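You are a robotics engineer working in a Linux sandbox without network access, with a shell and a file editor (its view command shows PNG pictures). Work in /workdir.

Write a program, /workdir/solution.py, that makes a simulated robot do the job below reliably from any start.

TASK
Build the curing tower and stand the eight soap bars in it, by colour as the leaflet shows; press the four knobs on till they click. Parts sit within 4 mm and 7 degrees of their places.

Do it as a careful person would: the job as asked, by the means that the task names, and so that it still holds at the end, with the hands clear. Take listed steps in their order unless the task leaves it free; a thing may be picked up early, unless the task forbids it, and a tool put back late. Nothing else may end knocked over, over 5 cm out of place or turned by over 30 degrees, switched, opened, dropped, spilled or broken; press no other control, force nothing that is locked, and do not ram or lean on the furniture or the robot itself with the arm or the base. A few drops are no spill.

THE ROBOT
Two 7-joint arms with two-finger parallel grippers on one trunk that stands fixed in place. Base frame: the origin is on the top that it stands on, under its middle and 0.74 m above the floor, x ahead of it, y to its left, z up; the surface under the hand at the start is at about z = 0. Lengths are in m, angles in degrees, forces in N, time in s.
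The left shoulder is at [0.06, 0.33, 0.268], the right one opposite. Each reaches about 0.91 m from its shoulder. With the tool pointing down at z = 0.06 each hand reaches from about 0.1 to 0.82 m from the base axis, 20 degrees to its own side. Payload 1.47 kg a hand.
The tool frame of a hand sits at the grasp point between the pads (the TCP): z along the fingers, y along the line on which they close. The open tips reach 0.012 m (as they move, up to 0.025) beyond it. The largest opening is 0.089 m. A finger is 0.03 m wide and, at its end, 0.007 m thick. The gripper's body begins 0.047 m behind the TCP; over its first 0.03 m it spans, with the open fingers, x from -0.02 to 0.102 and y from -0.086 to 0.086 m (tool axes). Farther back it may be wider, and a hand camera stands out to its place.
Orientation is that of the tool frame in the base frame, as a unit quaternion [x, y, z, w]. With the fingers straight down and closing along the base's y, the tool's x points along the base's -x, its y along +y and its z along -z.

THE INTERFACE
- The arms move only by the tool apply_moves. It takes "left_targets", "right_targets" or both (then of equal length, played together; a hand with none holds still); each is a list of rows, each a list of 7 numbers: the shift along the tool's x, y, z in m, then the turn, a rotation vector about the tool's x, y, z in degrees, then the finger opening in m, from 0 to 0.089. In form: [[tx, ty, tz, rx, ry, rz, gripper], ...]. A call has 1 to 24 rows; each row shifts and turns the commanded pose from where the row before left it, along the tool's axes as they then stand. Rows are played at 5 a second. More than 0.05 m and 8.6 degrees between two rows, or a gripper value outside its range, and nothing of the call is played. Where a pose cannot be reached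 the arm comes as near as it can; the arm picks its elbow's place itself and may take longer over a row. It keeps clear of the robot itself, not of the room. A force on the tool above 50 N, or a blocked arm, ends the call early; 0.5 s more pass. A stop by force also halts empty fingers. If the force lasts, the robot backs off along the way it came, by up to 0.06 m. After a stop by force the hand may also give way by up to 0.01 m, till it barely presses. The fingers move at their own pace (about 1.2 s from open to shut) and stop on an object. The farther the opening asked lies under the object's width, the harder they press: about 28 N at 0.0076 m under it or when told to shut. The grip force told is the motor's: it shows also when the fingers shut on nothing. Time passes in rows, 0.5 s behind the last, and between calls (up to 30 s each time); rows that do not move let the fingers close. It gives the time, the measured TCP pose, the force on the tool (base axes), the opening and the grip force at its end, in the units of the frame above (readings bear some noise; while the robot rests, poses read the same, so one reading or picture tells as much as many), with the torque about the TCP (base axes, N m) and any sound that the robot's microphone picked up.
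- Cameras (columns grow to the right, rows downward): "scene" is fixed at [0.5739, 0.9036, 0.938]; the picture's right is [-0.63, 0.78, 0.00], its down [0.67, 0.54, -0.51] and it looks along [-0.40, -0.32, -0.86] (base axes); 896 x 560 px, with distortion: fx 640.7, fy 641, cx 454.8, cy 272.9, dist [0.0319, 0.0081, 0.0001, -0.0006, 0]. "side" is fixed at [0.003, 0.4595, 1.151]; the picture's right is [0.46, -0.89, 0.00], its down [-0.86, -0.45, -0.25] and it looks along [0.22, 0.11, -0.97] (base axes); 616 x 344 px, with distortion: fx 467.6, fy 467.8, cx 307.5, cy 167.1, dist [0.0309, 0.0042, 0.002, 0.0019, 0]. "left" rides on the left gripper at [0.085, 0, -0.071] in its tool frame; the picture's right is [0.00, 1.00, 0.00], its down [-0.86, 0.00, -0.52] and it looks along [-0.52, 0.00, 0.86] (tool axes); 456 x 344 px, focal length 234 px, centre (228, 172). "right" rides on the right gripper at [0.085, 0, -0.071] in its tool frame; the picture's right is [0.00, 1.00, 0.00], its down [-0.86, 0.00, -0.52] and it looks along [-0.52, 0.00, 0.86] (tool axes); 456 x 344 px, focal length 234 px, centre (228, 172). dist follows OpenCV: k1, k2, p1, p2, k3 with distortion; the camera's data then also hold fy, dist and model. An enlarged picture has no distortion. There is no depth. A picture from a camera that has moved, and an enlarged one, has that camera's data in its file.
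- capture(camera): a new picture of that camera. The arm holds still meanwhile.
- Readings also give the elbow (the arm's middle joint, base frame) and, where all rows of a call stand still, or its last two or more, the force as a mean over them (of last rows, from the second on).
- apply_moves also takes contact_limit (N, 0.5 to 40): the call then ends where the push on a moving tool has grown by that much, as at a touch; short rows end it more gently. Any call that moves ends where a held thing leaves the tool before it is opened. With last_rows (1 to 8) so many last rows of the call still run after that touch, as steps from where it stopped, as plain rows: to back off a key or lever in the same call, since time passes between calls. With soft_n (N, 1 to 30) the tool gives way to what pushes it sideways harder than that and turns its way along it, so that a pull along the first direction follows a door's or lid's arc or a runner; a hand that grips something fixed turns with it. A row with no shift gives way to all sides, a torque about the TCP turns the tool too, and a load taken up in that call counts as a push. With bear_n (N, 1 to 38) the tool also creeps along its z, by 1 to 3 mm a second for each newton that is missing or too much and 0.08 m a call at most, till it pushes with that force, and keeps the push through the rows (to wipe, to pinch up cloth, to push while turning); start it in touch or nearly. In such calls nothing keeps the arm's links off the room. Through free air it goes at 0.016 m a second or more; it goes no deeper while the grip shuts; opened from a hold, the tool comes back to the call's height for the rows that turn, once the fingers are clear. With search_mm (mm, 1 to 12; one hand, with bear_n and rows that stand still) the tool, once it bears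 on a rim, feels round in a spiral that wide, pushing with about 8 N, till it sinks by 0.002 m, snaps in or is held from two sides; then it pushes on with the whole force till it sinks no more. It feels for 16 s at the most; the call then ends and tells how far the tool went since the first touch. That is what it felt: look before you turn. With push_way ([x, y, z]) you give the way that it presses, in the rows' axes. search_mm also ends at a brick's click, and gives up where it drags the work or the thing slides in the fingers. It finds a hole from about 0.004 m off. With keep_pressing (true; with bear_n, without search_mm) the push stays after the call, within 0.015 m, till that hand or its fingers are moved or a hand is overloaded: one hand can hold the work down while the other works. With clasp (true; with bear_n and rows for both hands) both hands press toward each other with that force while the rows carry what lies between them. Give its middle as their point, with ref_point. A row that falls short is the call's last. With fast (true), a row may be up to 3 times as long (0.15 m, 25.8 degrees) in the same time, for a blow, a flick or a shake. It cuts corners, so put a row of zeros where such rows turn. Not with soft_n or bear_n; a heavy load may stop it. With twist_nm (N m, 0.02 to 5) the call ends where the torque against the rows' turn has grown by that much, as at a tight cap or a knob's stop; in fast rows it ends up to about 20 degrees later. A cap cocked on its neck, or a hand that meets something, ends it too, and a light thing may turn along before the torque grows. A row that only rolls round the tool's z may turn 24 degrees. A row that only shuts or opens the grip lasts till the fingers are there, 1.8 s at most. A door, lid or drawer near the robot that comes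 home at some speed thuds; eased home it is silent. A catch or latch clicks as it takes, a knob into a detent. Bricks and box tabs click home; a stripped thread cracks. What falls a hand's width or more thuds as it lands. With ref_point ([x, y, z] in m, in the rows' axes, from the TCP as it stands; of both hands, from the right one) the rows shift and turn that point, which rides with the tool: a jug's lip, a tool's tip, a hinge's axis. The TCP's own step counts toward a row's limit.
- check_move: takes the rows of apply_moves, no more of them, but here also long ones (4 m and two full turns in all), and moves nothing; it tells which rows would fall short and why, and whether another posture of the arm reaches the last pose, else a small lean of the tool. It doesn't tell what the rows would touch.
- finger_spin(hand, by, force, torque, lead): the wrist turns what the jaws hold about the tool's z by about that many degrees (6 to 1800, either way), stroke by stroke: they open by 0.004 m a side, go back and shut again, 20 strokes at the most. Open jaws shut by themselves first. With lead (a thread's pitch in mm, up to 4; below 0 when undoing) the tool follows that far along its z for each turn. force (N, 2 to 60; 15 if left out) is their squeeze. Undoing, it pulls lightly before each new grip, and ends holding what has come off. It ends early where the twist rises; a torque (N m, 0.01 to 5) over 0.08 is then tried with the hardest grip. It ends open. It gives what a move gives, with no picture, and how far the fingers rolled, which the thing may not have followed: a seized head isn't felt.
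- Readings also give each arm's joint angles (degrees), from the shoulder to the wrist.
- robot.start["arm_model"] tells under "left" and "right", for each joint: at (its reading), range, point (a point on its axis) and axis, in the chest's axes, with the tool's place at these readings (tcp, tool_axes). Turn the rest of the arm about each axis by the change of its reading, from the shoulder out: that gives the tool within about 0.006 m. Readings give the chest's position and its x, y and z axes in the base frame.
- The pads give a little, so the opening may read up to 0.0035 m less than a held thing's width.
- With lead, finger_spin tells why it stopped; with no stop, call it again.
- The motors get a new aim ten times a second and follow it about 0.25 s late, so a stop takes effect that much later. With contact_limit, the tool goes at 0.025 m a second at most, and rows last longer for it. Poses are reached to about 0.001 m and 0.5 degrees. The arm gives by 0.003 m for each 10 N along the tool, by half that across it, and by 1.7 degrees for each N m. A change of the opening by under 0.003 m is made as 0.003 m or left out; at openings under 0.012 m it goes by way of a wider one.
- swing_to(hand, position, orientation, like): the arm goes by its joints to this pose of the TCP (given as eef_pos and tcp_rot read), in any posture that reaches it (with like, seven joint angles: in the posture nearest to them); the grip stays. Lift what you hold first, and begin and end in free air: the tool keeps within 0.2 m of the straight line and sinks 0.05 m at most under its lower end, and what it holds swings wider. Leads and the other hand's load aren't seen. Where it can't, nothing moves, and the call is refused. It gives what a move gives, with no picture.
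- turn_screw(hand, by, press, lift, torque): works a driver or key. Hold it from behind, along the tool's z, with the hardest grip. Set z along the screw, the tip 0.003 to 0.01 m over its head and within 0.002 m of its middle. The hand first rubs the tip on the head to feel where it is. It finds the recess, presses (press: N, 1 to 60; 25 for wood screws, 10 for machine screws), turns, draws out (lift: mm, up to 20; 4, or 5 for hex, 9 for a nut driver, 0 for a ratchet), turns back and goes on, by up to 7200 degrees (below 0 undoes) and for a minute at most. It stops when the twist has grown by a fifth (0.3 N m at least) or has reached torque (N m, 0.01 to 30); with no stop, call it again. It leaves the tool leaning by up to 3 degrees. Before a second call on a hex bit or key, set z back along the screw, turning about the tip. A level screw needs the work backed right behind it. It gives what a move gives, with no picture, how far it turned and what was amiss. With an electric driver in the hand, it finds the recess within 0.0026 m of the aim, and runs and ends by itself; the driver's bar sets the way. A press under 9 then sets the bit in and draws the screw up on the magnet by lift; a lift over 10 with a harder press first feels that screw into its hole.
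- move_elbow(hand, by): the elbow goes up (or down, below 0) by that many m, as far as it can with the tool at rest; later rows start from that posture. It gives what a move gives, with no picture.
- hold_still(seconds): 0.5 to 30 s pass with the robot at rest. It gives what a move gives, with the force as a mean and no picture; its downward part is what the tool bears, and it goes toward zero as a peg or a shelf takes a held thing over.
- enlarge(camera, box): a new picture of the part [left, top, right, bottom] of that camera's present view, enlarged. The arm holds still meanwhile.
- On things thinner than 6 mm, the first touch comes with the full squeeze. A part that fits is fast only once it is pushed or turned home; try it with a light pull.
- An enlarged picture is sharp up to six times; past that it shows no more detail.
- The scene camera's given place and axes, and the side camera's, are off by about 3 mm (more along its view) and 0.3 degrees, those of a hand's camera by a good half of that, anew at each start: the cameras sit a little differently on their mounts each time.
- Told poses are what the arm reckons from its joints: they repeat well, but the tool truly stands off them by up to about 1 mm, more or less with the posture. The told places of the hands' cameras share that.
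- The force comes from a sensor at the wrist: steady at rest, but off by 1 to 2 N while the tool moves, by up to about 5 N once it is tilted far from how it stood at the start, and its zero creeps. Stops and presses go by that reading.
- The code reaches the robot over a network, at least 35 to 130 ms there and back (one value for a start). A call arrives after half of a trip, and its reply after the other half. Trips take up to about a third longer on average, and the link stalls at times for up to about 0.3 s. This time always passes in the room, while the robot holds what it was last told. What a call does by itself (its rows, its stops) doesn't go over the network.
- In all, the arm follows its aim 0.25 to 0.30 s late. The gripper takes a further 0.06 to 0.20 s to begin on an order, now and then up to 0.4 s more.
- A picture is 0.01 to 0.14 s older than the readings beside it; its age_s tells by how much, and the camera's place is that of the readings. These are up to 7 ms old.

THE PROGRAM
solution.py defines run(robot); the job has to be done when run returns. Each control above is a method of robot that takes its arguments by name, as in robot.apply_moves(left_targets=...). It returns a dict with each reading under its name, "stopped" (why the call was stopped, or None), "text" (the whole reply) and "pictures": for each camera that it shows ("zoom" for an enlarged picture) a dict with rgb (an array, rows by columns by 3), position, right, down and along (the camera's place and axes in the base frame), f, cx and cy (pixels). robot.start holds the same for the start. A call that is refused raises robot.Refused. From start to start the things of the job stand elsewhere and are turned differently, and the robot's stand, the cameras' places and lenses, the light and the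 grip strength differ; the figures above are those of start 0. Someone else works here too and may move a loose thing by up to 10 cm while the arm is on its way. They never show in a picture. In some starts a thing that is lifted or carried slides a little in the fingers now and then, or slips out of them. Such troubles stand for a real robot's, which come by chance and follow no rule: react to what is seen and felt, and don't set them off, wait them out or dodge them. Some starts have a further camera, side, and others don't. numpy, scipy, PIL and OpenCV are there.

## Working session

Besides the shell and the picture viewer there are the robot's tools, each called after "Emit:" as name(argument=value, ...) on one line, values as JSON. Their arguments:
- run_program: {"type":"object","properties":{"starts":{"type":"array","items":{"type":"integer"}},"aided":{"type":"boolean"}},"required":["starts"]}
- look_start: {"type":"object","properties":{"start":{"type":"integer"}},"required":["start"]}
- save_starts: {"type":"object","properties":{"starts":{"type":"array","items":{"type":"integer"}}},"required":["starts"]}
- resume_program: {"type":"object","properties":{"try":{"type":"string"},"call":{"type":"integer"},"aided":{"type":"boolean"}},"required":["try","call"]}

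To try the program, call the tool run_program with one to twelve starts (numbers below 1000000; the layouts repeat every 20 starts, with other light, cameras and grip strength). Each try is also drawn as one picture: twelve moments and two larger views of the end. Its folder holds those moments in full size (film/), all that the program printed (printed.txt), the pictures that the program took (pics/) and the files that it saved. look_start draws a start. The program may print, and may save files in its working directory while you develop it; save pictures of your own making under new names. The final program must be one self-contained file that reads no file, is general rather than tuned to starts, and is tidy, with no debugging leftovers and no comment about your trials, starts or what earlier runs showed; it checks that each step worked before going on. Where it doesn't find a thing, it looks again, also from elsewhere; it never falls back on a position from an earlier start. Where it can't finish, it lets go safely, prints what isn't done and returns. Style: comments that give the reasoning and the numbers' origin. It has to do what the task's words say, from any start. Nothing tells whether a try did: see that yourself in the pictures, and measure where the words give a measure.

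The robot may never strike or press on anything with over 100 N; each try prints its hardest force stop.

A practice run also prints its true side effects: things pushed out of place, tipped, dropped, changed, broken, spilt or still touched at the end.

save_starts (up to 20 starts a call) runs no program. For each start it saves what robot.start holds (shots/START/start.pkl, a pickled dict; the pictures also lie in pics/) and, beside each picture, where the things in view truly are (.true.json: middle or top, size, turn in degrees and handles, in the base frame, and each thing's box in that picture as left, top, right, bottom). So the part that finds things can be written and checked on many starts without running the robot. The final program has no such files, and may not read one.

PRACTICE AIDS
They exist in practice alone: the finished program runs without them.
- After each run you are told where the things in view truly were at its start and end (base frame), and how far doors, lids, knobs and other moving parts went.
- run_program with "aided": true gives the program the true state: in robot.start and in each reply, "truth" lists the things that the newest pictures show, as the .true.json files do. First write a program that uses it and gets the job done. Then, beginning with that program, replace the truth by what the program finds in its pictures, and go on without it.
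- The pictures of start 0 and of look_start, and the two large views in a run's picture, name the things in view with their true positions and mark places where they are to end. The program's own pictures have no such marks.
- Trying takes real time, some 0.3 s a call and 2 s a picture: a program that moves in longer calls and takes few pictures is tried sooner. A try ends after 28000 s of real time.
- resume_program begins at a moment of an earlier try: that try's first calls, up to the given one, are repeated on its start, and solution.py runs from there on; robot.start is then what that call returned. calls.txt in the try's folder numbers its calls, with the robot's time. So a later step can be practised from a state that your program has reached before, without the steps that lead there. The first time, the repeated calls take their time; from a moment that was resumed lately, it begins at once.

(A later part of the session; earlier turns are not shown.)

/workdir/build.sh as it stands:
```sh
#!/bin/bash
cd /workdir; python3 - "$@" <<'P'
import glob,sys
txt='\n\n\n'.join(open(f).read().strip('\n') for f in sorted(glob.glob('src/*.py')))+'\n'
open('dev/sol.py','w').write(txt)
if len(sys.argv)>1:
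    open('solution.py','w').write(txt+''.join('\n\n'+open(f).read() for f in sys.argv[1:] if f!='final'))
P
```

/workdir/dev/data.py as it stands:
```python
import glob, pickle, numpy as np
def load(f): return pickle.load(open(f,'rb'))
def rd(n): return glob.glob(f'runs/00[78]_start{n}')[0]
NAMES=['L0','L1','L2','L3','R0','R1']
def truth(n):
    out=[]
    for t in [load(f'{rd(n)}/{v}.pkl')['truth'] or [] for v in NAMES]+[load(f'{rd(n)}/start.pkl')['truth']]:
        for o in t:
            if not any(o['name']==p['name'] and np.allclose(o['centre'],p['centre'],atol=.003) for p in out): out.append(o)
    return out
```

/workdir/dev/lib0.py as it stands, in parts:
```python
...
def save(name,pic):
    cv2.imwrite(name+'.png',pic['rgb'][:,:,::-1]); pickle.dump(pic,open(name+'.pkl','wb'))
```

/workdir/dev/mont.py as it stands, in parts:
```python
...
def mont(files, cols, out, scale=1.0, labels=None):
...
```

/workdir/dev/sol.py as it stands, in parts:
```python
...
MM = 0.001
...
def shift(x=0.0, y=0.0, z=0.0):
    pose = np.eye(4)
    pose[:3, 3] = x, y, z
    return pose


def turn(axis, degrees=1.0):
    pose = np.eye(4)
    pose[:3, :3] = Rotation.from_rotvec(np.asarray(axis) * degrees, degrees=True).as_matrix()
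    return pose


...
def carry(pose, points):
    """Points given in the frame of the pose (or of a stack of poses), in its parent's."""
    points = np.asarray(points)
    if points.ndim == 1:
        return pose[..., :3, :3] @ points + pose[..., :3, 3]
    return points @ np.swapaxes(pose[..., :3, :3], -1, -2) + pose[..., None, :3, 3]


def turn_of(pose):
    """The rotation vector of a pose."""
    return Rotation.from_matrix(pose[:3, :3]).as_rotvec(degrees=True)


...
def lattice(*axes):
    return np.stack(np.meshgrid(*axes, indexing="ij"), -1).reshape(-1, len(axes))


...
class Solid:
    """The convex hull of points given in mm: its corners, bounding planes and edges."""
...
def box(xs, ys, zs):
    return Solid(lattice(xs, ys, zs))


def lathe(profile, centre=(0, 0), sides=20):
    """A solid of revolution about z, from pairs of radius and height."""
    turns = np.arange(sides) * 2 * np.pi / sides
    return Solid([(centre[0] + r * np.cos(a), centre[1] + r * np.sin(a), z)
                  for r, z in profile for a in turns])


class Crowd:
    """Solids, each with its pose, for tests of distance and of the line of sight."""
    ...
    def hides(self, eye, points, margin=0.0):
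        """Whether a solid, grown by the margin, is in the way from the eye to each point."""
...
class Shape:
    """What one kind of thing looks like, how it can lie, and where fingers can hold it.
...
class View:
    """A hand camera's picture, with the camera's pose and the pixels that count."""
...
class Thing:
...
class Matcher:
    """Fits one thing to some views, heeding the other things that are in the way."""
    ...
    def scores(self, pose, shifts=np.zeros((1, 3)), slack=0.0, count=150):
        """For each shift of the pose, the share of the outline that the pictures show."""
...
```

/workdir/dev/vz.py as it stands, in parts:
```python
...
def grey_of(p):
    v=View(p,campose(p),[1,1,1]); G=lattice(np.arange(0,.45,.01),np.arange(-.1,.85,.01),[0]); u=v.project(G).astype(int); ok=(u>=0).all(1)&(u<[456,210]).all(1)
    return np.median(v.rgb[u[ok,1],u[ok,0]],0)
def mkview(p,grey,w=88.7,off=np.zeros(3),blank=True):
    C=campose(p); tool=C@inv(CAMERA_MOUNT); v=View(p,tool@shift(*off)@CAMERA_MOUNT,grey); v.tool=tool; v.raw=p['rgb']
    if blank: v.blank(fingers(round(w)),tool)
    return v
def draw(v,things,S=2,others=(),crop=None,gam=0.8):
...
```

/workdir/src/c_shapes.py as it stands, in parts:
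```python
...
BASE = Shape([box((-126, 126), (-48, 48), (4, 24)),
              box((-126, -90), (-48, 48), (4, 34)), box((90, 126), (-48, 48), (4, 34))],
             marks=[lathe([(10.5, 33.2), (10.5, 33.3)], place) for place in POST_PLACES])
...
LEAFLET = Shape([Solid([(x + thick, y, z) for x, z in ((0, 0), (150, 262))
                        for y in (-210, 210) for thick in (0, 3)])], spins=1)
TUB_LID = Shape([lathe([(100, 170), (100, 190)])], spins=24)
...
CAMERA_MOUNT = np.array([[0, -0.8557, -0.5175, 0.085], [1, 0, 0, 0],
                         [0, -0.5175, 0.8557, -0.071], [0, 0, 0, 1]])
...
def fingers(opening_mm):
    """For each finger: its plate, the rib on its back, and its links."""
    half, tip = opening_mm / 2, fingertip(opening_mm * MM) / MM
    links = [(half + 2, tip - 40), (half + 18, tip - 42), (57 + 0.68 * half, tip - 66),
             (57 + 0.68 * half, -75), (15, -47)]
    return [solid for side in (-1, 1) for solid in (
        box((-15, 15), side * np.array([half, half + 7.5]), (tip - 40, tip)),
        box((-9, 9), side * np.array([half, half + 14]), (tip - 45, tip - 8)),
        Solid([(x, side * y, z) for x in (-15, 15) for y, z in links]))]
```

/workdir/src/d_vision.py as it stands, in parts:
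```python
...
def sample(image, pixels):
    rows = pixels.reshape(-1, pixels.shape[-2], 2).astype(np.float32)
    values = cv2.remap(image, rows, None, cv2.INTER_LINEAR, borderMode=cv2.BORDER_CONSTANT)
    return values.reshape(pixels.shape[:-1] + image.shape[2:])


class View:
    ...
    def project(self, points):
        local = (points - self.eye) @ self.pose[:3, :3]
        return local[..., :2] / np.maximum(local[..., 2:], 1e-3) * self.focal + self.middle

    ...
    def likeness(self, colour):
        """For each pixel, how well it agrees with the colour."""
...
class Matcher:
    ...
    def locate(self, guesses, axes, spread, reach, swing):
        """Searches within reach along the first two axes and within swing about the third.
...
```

View /workdir/dev/v.png

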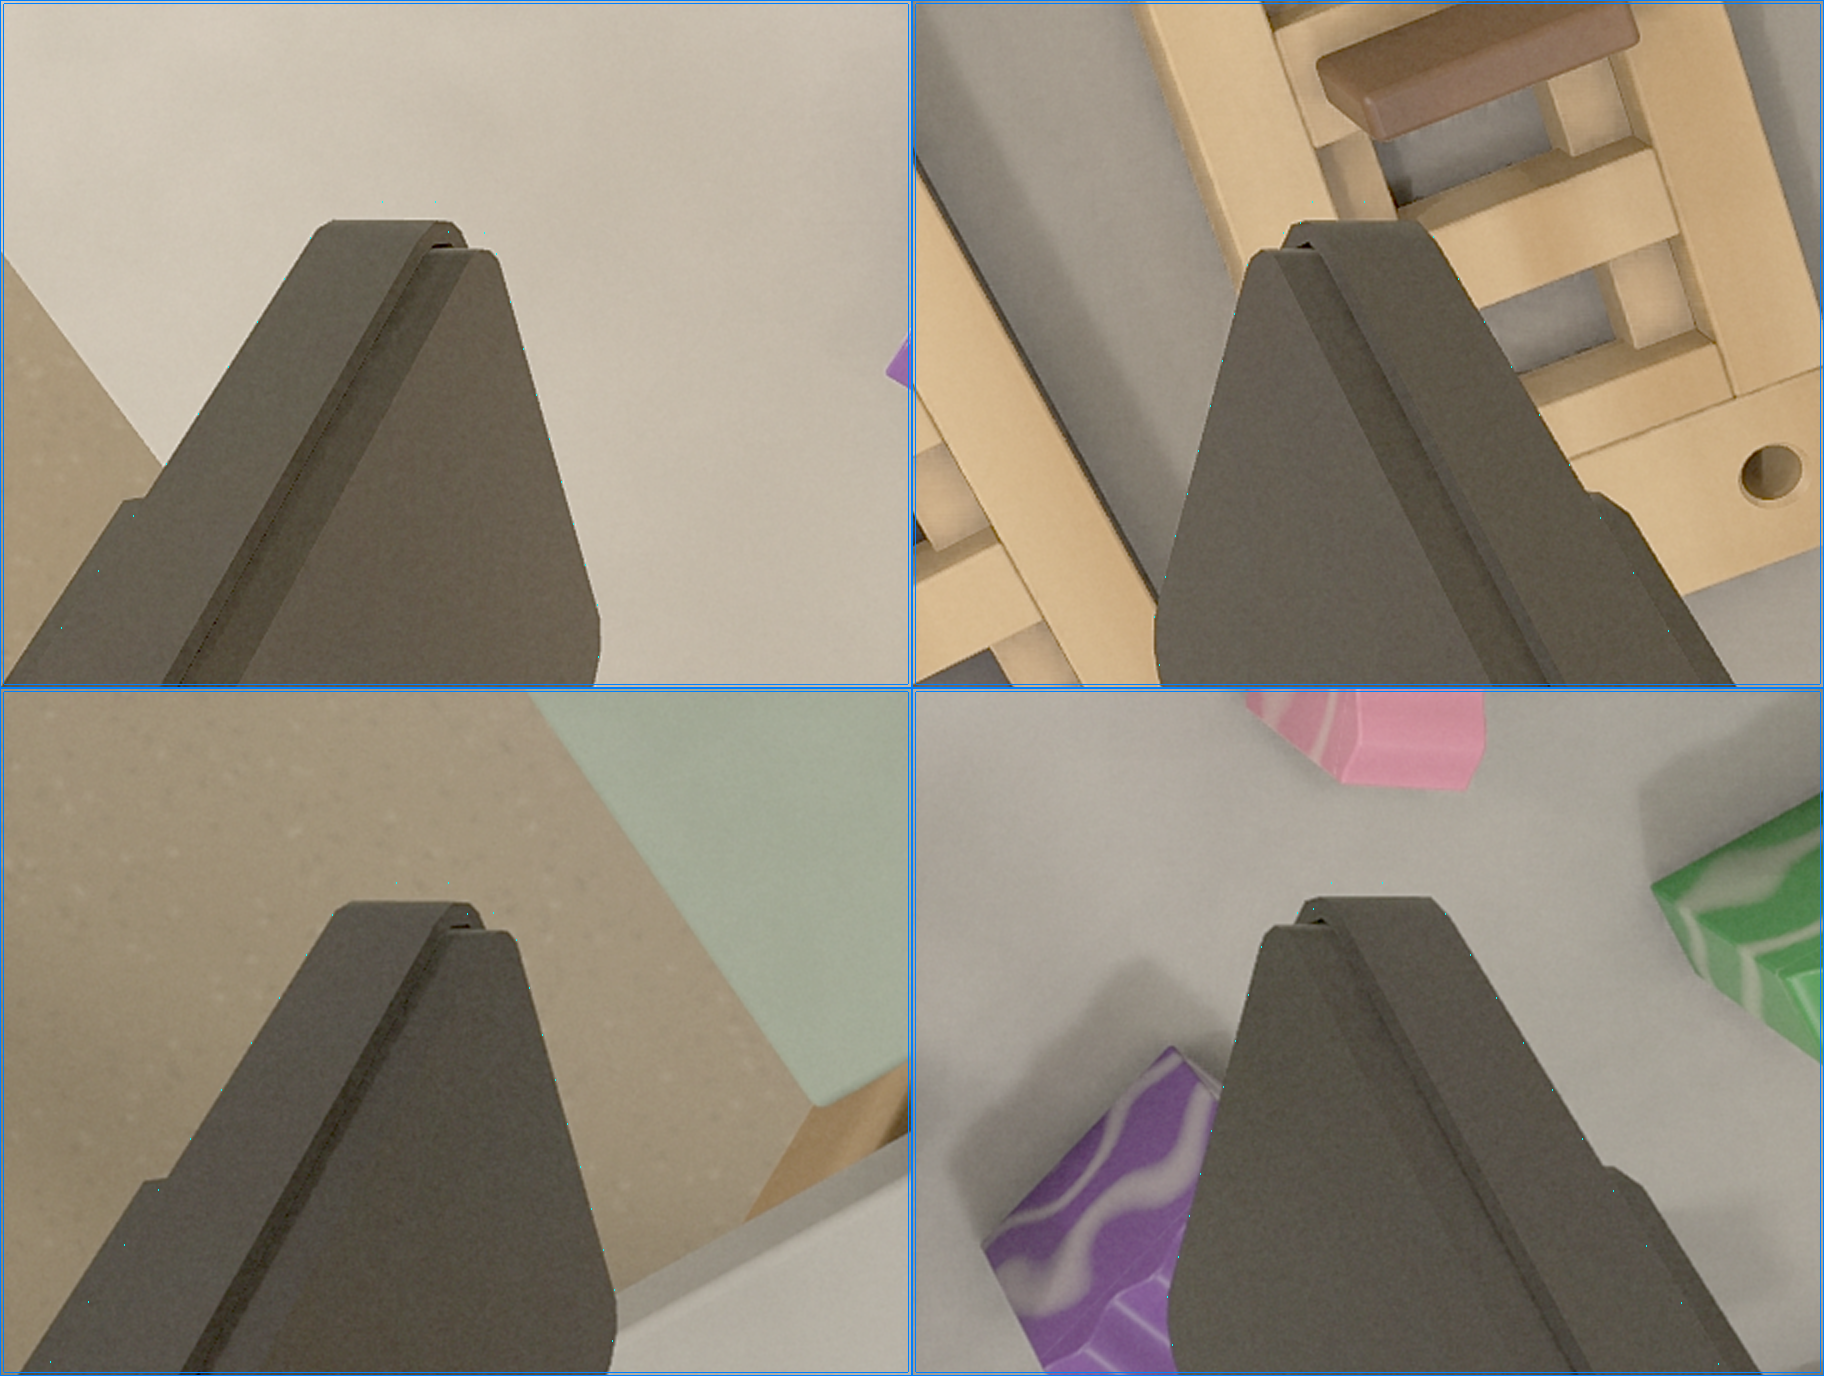

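```bash
cd /workdir; cat > dev/t2.py <<'E'
exec(open('dev/vz.py').read())
def tips(h,thick,tip,rec,px,ch):
    def plate(x,ys,z): return Solid([(s*a,y,b) for s in(-1,1) for y in ys for a,b in((x,-25),(x,z-ch),(x-ch,z))])
    return Shape([s for side in(-1,1) for s in (plate(15,side*np.array([h+2.5,h+thick]),tip),plate(px,side*np.array([h,h+2.5]),tip-rec))])
out=[];ims=[]
a=list(map(float,sys.argv[1:])); S=tips(44.4,*a)
for n in range(20,40):
    for side,nm in(('L','L1'),('R','R1')):
        g=grey_of(load(f'{rd(n)}/{nm}.pkl')); row=[]
        for names in([f'tip{side}0',f'tip{side}1'],[side+'0'],[side+'1']):
            vs=[]
            for k in names:
                p=load(f'{rd(n)}/{k}.pkl'); v=View(p,CAMERA_MOUNT,g); v.raw=p['rgb']; vs.append(v)
            t=Thing(S,'black',np.eye(4)); m=Matcher(t,vs)
            P=np.eye(4)
            for r in(.005,.001): P=m.fit(P,np.eye(3),[5,5,5,.01,.01,.01],r)
            t.pose=P; s=m.scores(P)[0]; o=-P[:3,3]*1000@CAMERA_MOUNT[:3,:3]; row.append([*o,s])
        out.append(row)
out=np.array(out); print(out[:,0].mean(0),out[:,0].std(0))
for k in(1,2): d=out[:,k]-out[:,0]; print(d.mean(0),d.std(0),abs(d).max(0),out[:,k,3].min())
np.save('dev/offs.npy',out[:,0,:3])
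g=grey_of(load('runs/012_start0/heldknob.pkl'))
for f in('002_start0/c0','002_start0/c1','004_start0/baseA'):
    v=View(load(f'runs/{f}.pkl'),CAMERA_MOUNT,g); m=Matcher(Thing(S,'black',np.eye(4)),[v]); P=np.eye(4)
    for r in(.005,.001): P=m.fit(P,np.eye(3),[5,5,5,.01,.01,.01],r)
    print(-P[:3,3]*1000@CAMERA_MOUNT[:3,:3],m.scores(P))
E
python3 dev/t2.py 7.5 11.5 1 14 1.2
```

```text
[ 0.16 -0.07 -0.02  0.44] [0.88 1.05 2.17 0.06]
[ 0.01 -0.21  0.09  0.08] [0.07 0.14 0.16 0.1 ] [0.22 0.52 0.6  0.3 ] 0.31424329219720304
[-0.   -0.26  0.    0.15] [0.04 0.08 0.11 0.05] [0.15 0.54 0.25 0.27] 0.5021468162536621
[-0.19 -0.36  5.32] [0.45]
[0. 0. 0.] [0.]
[-0.23 -0.27  5.3 ] [0.31]
```

```bash
cd /workdir
python3 - <<'E'
import re
s=open('/workdir/src/c_shapes.py').read()
s=s.replace('''    links = [(half + 2, tip - 40), (half + 18, tip - 42), (57 + 0.68 * half, tip - 66),
             (57 + 0.68 * half, -75), (15, -47)]
''','''    links = [(15, half + 2, tip - 40), (15, half + 18, tip - 44), (15, 15, -47), (15, 32, -47),
             (7, 57 + 0.68 * half, tip - 66), (7, 57 + 0.68 * half, -75)]
''').replace("Solid([(x, side * y, z) for x in (-15, 15) for y, z in links]))]","Solid([(x * face, y * side, z) for face in (-1, 1) for x, y, z in links]))]")
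s+='''

def finger_end(side, inner, outer, half_width, tip):
    return Solid([(x * face, y * side, z) for face in (-1, 1) for y in (inner, outer) for x, z in (
        (half_width, -25), (half_width, tip - 1.2), (half_width - 1.2, tip))])


# The ends of the open fingers, plate and pad, more exactly: the camera is gauged by them.
OPEN_FINGERS = Shape([finger_end(side, *sizes) for side in (-1, 1)
                      for sizes in ((46.9, 51.9, 15, 11.5), (44.4, 46.9, 14, 10.5))])
'''
open('/workdir/src/c_shapes.py','w').write(s)
E
cat > src/e_table.py <<'E'
# ---------------------------------------------------------------- the work place
SHOULDERS = {"left": np.array([0.06, 0.33, 0.268]), "right": np.array([0.06, -0.33, 0.268])}
# Fixed to the robot: each arm's column with its flange and plugs, and the camera mast.
COLUMN = Shape([lathe([(47, 0), (47, 200)]), lathe([(64, 0), (64, 12)]),
                box((-85, -40), (-35, 35), (10, 70))])
MAST = Shape([lathe([(56, 0), (56, 100)]), box((-125, 88), (-45, 45), (85, 115)),
              Solid(np.vstack([lattice((-30, 30), (-28, 28), (100,)),
                               lattice((-230, -170), (-28, 28), (900,))]))])

CELL = 0.003
PLAN_X, PLAN_Y = np.arange(-0.12, 0.62, CELL), np.arange(-0.36, 0.99, CELL)
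PLAN = lattice(PLAN_X, PLAN_Y, [0.0]).reshape(len(PLAN_X), len(PLAN_Y), 3)
# Things that are no part of the job (cake slices, racks) are at most this high.
CLUTTER_HEIGHT = 0.06
# How far a thing that rests on a level top may be off: along, then about x, y and z.
RESTING = (10, 10, 0.5, 0.2, 0.2, 10)
UPRIGHT = np.eye(3)


def cell_of(points):
    """Column and row in the plan."""
    return (points[..., 1::-1] - (PLAN_Y[0], PLAN_X[0])) / CELL


def footprint(shape, pose, size):
    """A picture of the shape from above, in cells, with its centre in the middle."""
    picture = np.zeros((2 * size + 1, 2 * size + 1), np.uint8)
    corners = (carry(pose, shape.corners) - carry(pose, shape.centre))[:, 1::-1] / CELL + size
    cv2.fillConvexPoly(picture, cv2.convexHull((corners * 16).astype(np.int32)), 1, shift=4)
    return picture


def top_view(views, colour, height, fixtures):
    """The views' mean likeness to the colour on a level plane, and where there is any."""
    total, count = np.zeros((2,) + PLAN.shape[:2], np.float32)
    for view in views:
        pixels = view.project(PLAN + height * Z)
        coarse = PLAN[1::3, 1::3] + height * Z
        hidden = fixtures.hides(view.eye, coarse.reshape(-1, 3), 4 * MM).reshape(coarse.shape[:2])
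        seen = cv2.resize(1 - hidden.astype(np.float32), PLAN.shape[1::-1])
        seen = (sample(view.valid, pixels) * seen > 0.99).astype(np.float32)
        total += seen * sample(view.likeness(colour), pixels)
        count += seen
    return total / np.maximum(count, 1), count > 0


def likely_places(thing, rest, views, fixtures):
    """Poses at which a patch of the thing's colour has about its footprint, best first."""
    shape = thing.shape
    like, seen = top_view(views, thing.colour, carry(rest, shape.centre)[2], fixtures)
    size = int(shape.radius / CELL) + 5
    if shape.round and abs(rest[2, 2]) > 0.99:
        yaws = [0]
    else:
        yaws = np.arange(0, 180 if abs(rest[2, 2]) > 0.99 else 360, np.degrees(0.012 / shape.radius))
    fits = []
    for yaw in yaws:
        inside = footprint(shape, turn(Z, yaw) @ rest, size)
        around = cv2.dilate(inside, cv2.getStructuringElement(cv2.MORPH_ELLIPSE, (9, 9))) - inside
        means = [cv2.filter2D(like * seen, -1, np.float32(part / part.sum()))
                 / np.maximum(cv2.filter2D(np.float32(seen), -1, np.float32(part / part.sum())), 0.7)
                 for part in (inside, around)]
        fits.append(means[0] - means[1])
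    best, yaw_index = np.max(fits, 0), np.argmax(fits, 0)
    peaks = np.argwhere((best > 0.2) & (best == cv2.dilate(best, np.ones((7, 7)))))
    return [(best[i,j],shift(*PLAN[i, j]) @ turn(Z, yaws[yaw_index[i, j]]) @ rest)
            for i, j in sorted(peaks, key=lambda peak: -best[tuple(peak)])]
E
./build.sh; cat >> dev/vz.py <<'E'
OFFS=np.load('dev/offs.npy')
def survey(n,names=NAMES):
    g={s:grey_of(load(f'{rd(n)}/{s}1.pkl')) for s in 'LR'}
    return [mkview(load(f'{rd(n)}/{k}.pkl'),g[k[0]],88.7,CAMERA_MOUNT[:3,:3]@OFFS[(n-20)*2+'LR'.index(k[0])]*MM) for k in names]
def fixed(): return [Thing(COLUMN,'robot',shift(*s[:2])) for s in SHOULDERS.values()]+[Thing(MAST,'robot',np.eye(4))]
E
cat > dev/t3.py <<'E'
exec(open('dev/vz.py').read())
import time
ims=[]
for n in range(20,40):
    V=survey(n); F=fixed(); t0=time.time()
    L=Thing(LEAFLET,'white'); m=Matcher(L,V,F)
    best=[m.locate([shift(.5,y)],UPRIGHT,RESTING,.1,35) for y in(.2,.35,.5,.65)]
    L.pose,s=max(best,key=lambda e:e[1]); t1=time.time()
    T=Thing(TUB_LID,'blue'); c=likely_places(T,np.eye(4),V,Crowd([x for f in F for x in f.members]))
    r=[Matcher(T,V,F).locate([p],UPRIGHT,RESTING,.03,0) for _,p in c[:3]]
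    T.pose,s2=max(r,key=lambda e:e[1]) if r else (np.eye(4),0)
    print(n,L.pose[:2,3],turn_of(L.pose)[2].round(),np.array([b[1] for b in best]),round(t1-t0,1),'tub',T.pose[:2,3],round(s2,2),[round(x[0],2) for x in c[:3]])
    if n<29: ims.append(draw(V[3],[L,T],2)[::1,::1])
mont(ims,3,'dev/v.png',.66)
E
python3 dev/t3.py
```

```text
20 [0.49 0.51] -8.0 [0.32 0.71 0.99 0.69] 2.9 tub [0.59 0.15] 0.67 [np.float32(0.6), np.float32(0.48)]
21 [0.49 0.34] -6.0 [0.7  0.99 0.7  0.45] 3.0 tub [0. 0.] 0 []
22 [0.48 0.41] 0.0 [0.54 0.98 0.98 0.52] 3.0 tub [0.62 0.13] 0.14 [np.float32(0.57)]
23 [0.49 0.4 ] 3.0 [0.6  0.97 0.97 0.52] 2.8 tub [0.62 0.13] 0.13 [np.float32(0.57)]
24 [0.5  0.41] -6.0 [0.56 0.96 0.96 0.29] 2.0 tub [0.61 0.13] 0.1 [np.float32(0.56)]
25 [0.51 0.21] 3.0 [0.94 0.94 0.31 0.35] 2.3 tub [0. 0.] 0 []
26 [0.5  0.33] 3.0 [0.7  0.98 0.67 0.56] 2.3 tub [0. 0.] 0 []
27 [0.49 0.37] 6.0 [0.65 0.98 0.99 0.31] 2.5 tub [0.62 0.13] 0.11 [np.float32(0.56)]
28 [0.47 0.53] -15.0 [0.37 0.55 0.91 0.33] 2.4 tub [0.61 0.13] 0.12 [np.float32(0.58)]
29 [0.49 0.39] 6.0 [0.64 0.98 0.98 0.54] 2.4 tub [0.62 0.12] 0.13 [np.float32(0.59)]
30 [0.47 0.38] 8.0 [0.46 0.76 0.76 0.41] 2.7 tub [0. 0.] 0 []
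31 [0.49 0.49] 1.0 [0.54 0.71 0.95 0.62] 2.5 tub [0.61 0.13] 0.11 [np.float32(0.57)]
32 [0.47 0.33] 7.0 [0.63 0.99 0.65 0.31] 2.5 tub [0. 0.] 0 []
33 [0.47 0.34] -5.0 [0.98 0.98 0.62 0.22] 2.5 tub [0. 0.] 0 []
34 [0.47 0.63] -3.0 [0.25 0.46 0.86 0.87] 1.9 tub [0.59 0.15] 0.63 [np.float32(0.61), np.float32(0.48)]
35 [0.44 0.27] -6.0 [0.97 0.97 0.3  0.37] 3.7 tub [0. 0.] 0 []
36 [0.45 0.45] 1.0 [0.53 0.98 0.98 0.57] 3.4 tub [0.62 0.13] 0.13 [np.float32(0.58)]
37 [0.49 0.33] 1.0 [0.98 0.98 0.65 0.28] 3.5 tub [0. 0.] 0 []
38 [0.5  0.52] -2.0 [0.48 0.67 0.96 0.95] 3.3 tub [0.59 0.15] 0.63 [np.float32(0.6), np.float32(0.5)]
39 [0.49 0.38] -1.0 [0.66 0.97 0.97 0.54] 3.6 tub [0.61 0.13] 0.11 [np.float32(0.58)]
```

View /workdir/dev/v.png

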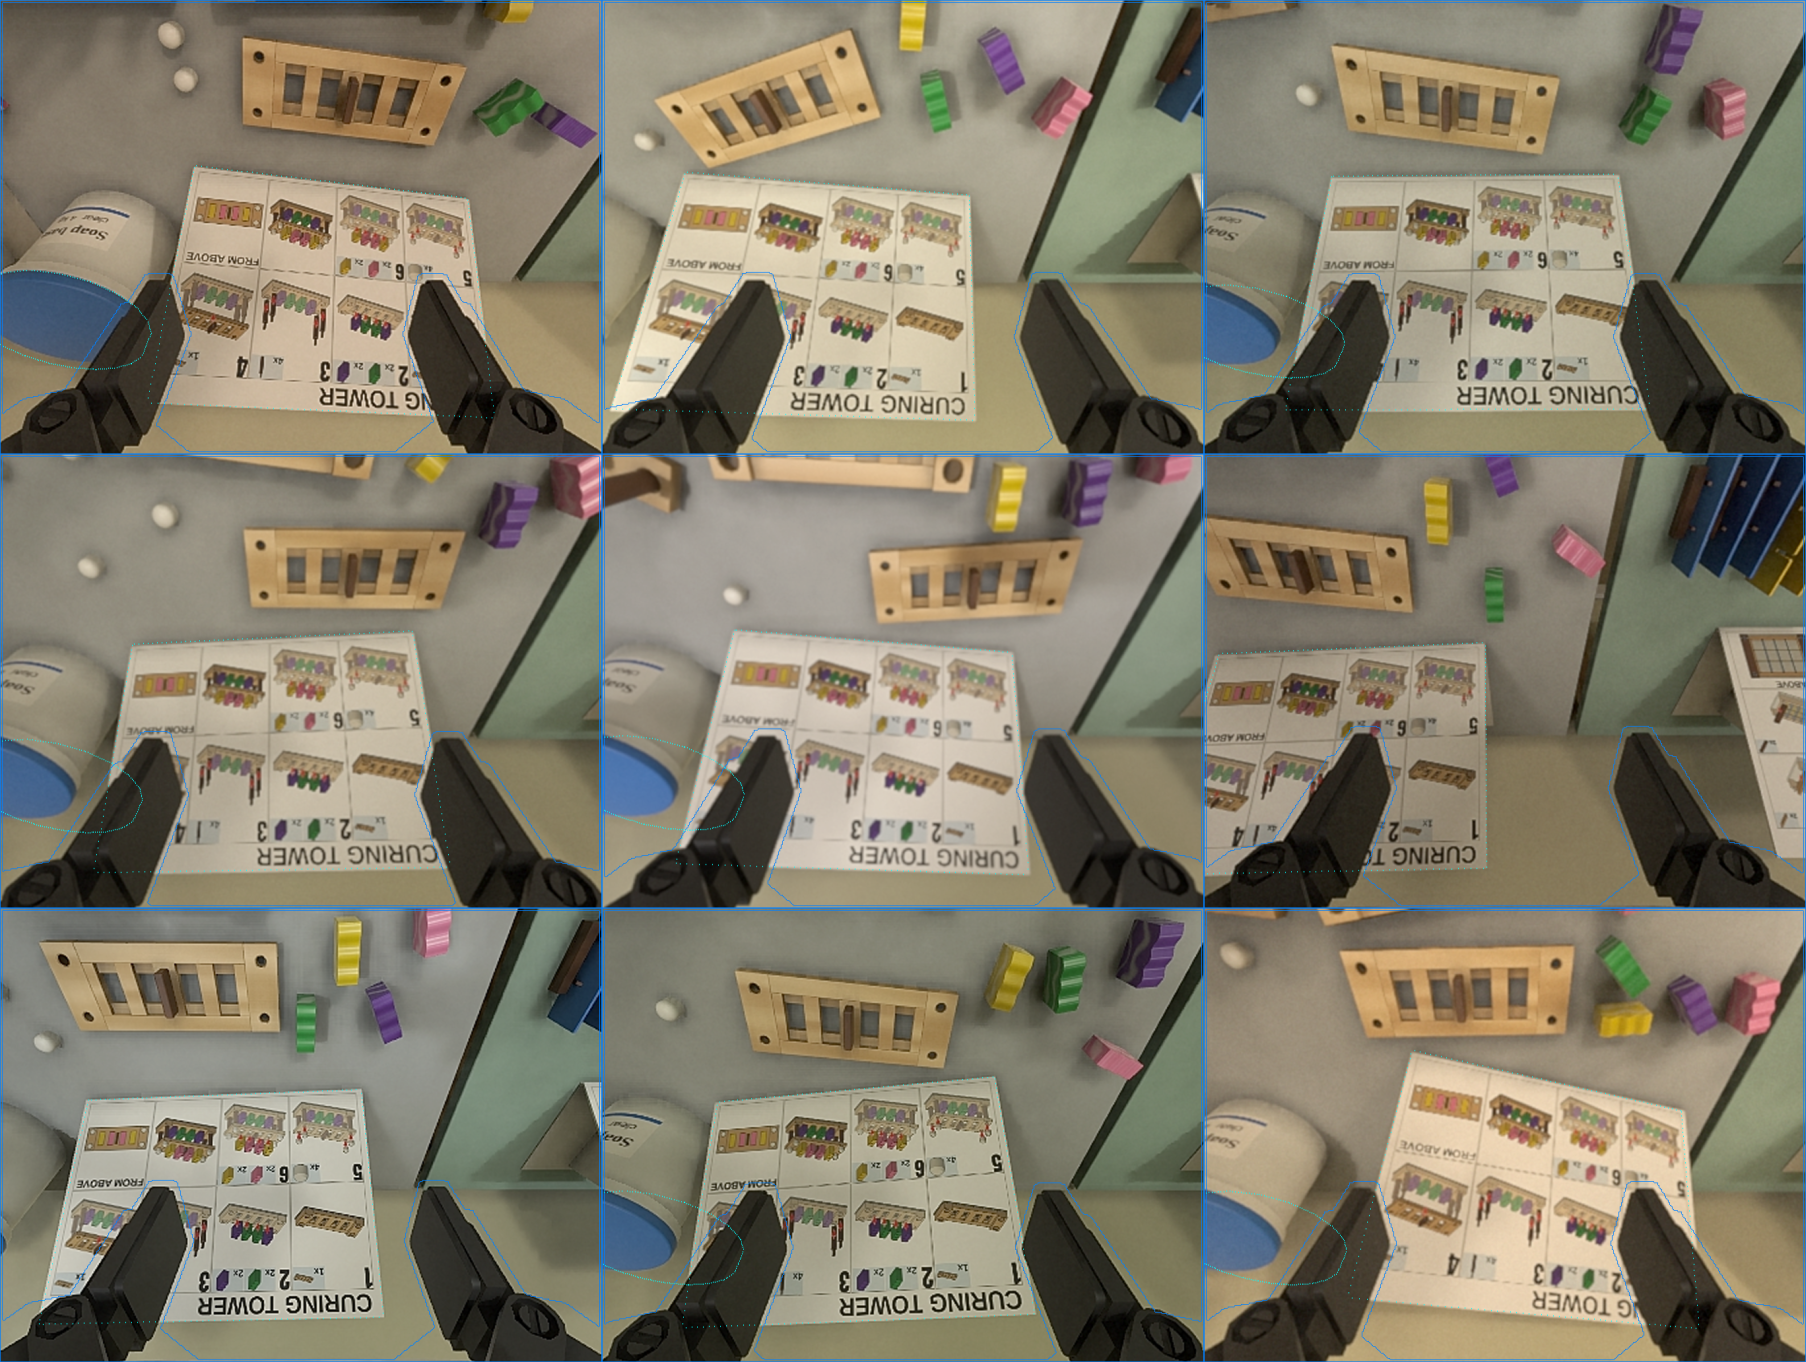

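```bash
cd /workdir; python3 - <<'E'
import sys; sys.path.insert(0,'dev')
from data import *; from mont import mont
mont([load(rd(n)+'/start.pkl')['pictures']['right']['rgb'][:,:,::-1].copy() for n in range(20,40)],5,'dev/v.png',.75,list(range(20,40)))
E
```

```text
(no output)
```

View /workdir/dev/v.png

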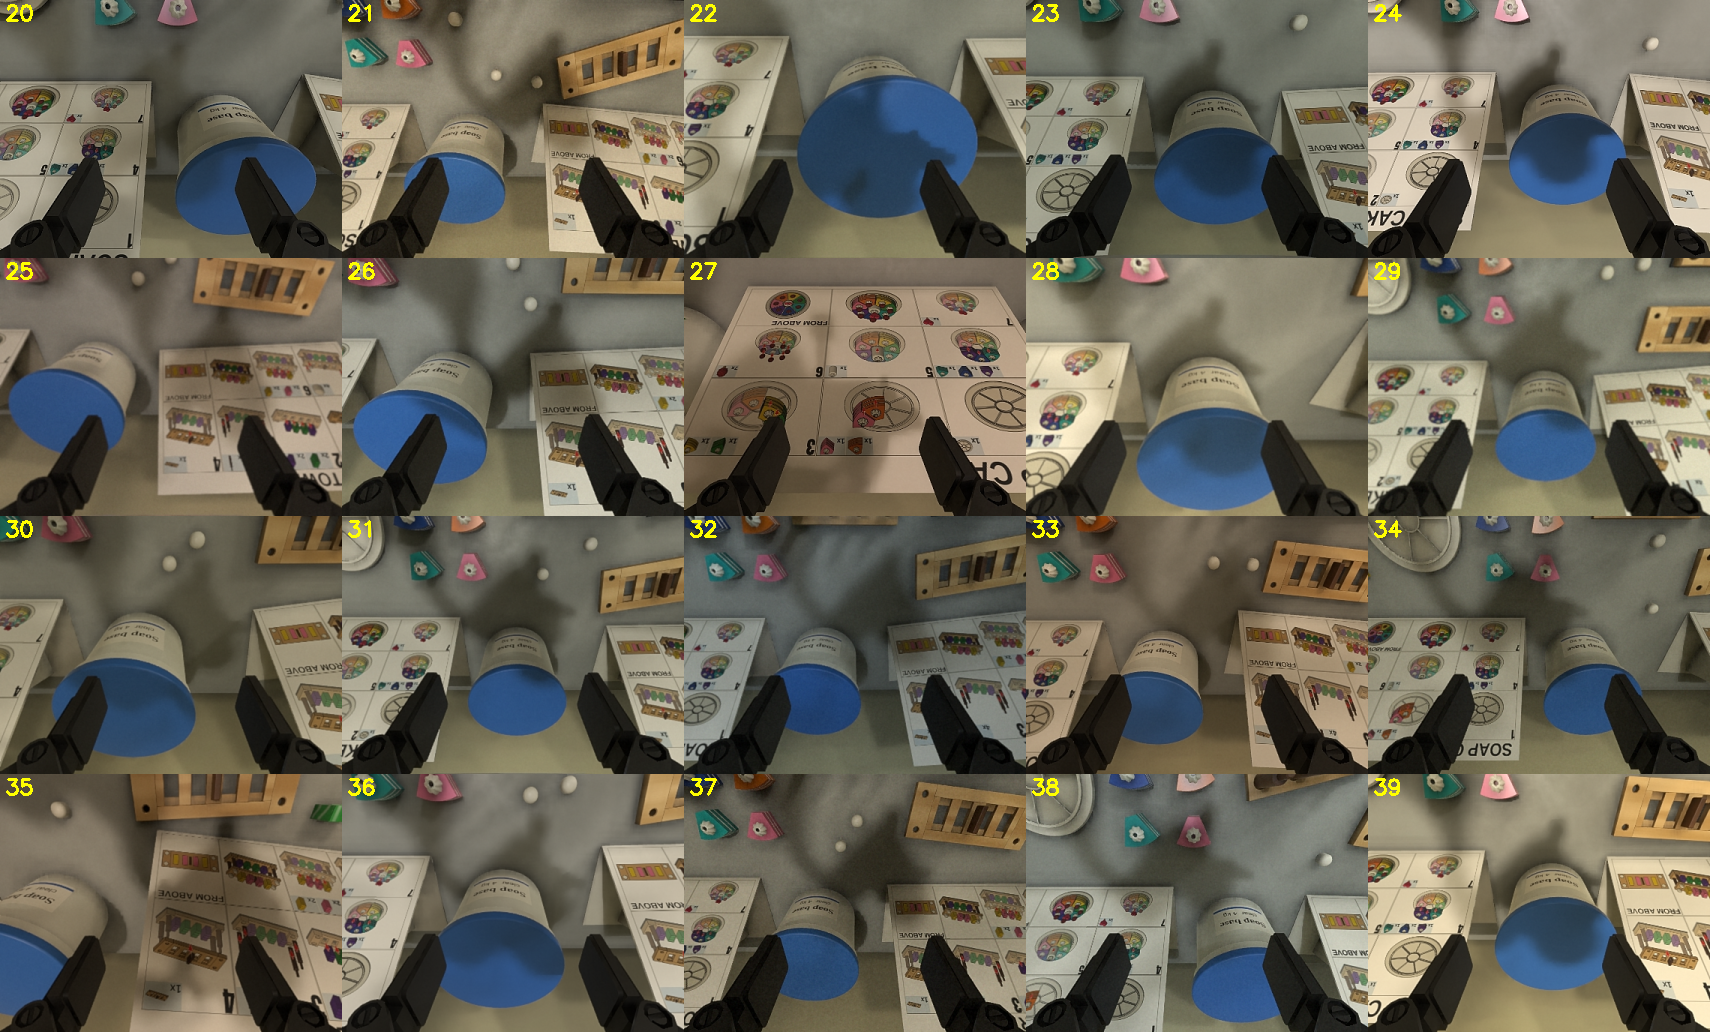

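```bash
cd /workdir; cat > dev/t3.py <<'E'
exec(open('dev/vz.py').read())
ims=[]
for n in range(20,40):
    V=survey(n); F=fixed(); s=load(rd(n)+'/start.pkl')
    g=grey_of(load(f'{rd(n)}/R1.pkl')); v=mkview(s['pictures']['right'],g,88.7,CAMERA_MOUNT[:3,:3]@OFFS[(n-20)*2+1]*MM); V=[v]+V
    T=Thing(TUB_LID,'blue'); m=Matcher(T,V,F)
    T.pose,s2=max([m.locate([shift(.58,y)],UPRIGHT,(10,10,10,.1,.1,1),.1,0) for y in(-.1,.05,.2)],key=lambda e:e[1])
    L=Thing(LEAFLET,'white'); m=Matcher(L,V[:1]+V[-2:],F)
    L.pose,s=max([m.locate([shift(.5,y)],UPRIGHT,RESTING,.1,20) for y in(-.2,-.35,-.5)],key=lambda e:e[1])
    print(n,'tub',T.pose[:3,3]*1000,round(s2,2),'cake leaflet',L.pose[:2,3]*1000,turn_of(L.pose)[2].round(),round(s,2))
E
python3 dev/t3.py
```

```text
20 tub [599.88 152.69 -16.51] 0.6 cake leaflet [ 472.3  -202.91] -0.0 1.0
21 tub [603.43 -56.36 -17.17] 0.83 cake leaflet [ 474.51 -405.05] 0.0 1.0
22 tub [595.51  50.43 -13.77] 0.65 cake leaflet [ 473.73 -303.51] 0.0 0.98
23 tub [600.26  49.75 -17.27] 0.64 cake leaflet [ 472.37 -302.79] 0.0 1.0
24 tub [599.05  52.04 -16.07] 0.64 cake leaflet [ 475.97 -302.39] 0.0 0.96
25 tub [ 600.21 -158.96  -19.87] 0.87 cake leaflet [ 532.56 -484.36] 21.0 0.47
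26 tub [602.01 -56.69 -16.86] 0.75 cake leaflet [ 566.84 -165.45] 20.0 0.33
27 tub [614.88  22.07 -18.7 ] 0.95 cake leaflet [ 473.5  -400.77] -0.0 0.61
28 tub [603.23  50.74 -15.  ] 0.66 cake leaflet [ 474.54 -254.95] -0.0 0.55
29 tub [604.97  49.81 -18.87] 0.64 cake leaflet [ 474.32 -302.27] -0.0 1.0
30 tub [601.15 -55.16 -15.15] 0.77 cake leaflet [ 474.47 -406.2 ] -0.0 1.0
31 tub [604.94  49.7  -20.01] 0.68 cake leaflet [ 473.79 -302.01] -0.0 1.0
32 tub [605.76 -53.45 -19.  ] 0.82 cake leaflet [ 477.83 -404.7 ] 0.0 0.91
33 tub [606.12 -55.04 -20.01] 0.8 cake leaflet [ 472.25 -404.59] -0.0 1.0
34 tub [599.62 153.57 -12.59] 0.62 cake leaflet [ 477.24 -202.01] 0.0 0.88
35 tub [ 588.5  -148.85    0.47] 0.51 cake leaflet [ 555.89 -256.69] 7.0 0.37
36 tub [601.86  50.12 -17.01] 0.68 cake leaflet [ 474.7  -301.98] 0.0 1.0
37 tub [605.68 -55.75 -19.94] 0.79 cake leaflet [ 471.69 -404.49] -0.0 1.0
38 tub [602.64 154.93 -14.61] 0.66 cake leaflet [ 476.15 -201.26] 0.0 0.96
39 tub [600.72  52.68 -15.75] 0.67 cake leaflet [ 476.11 -300.22] 0.0 1.0
```

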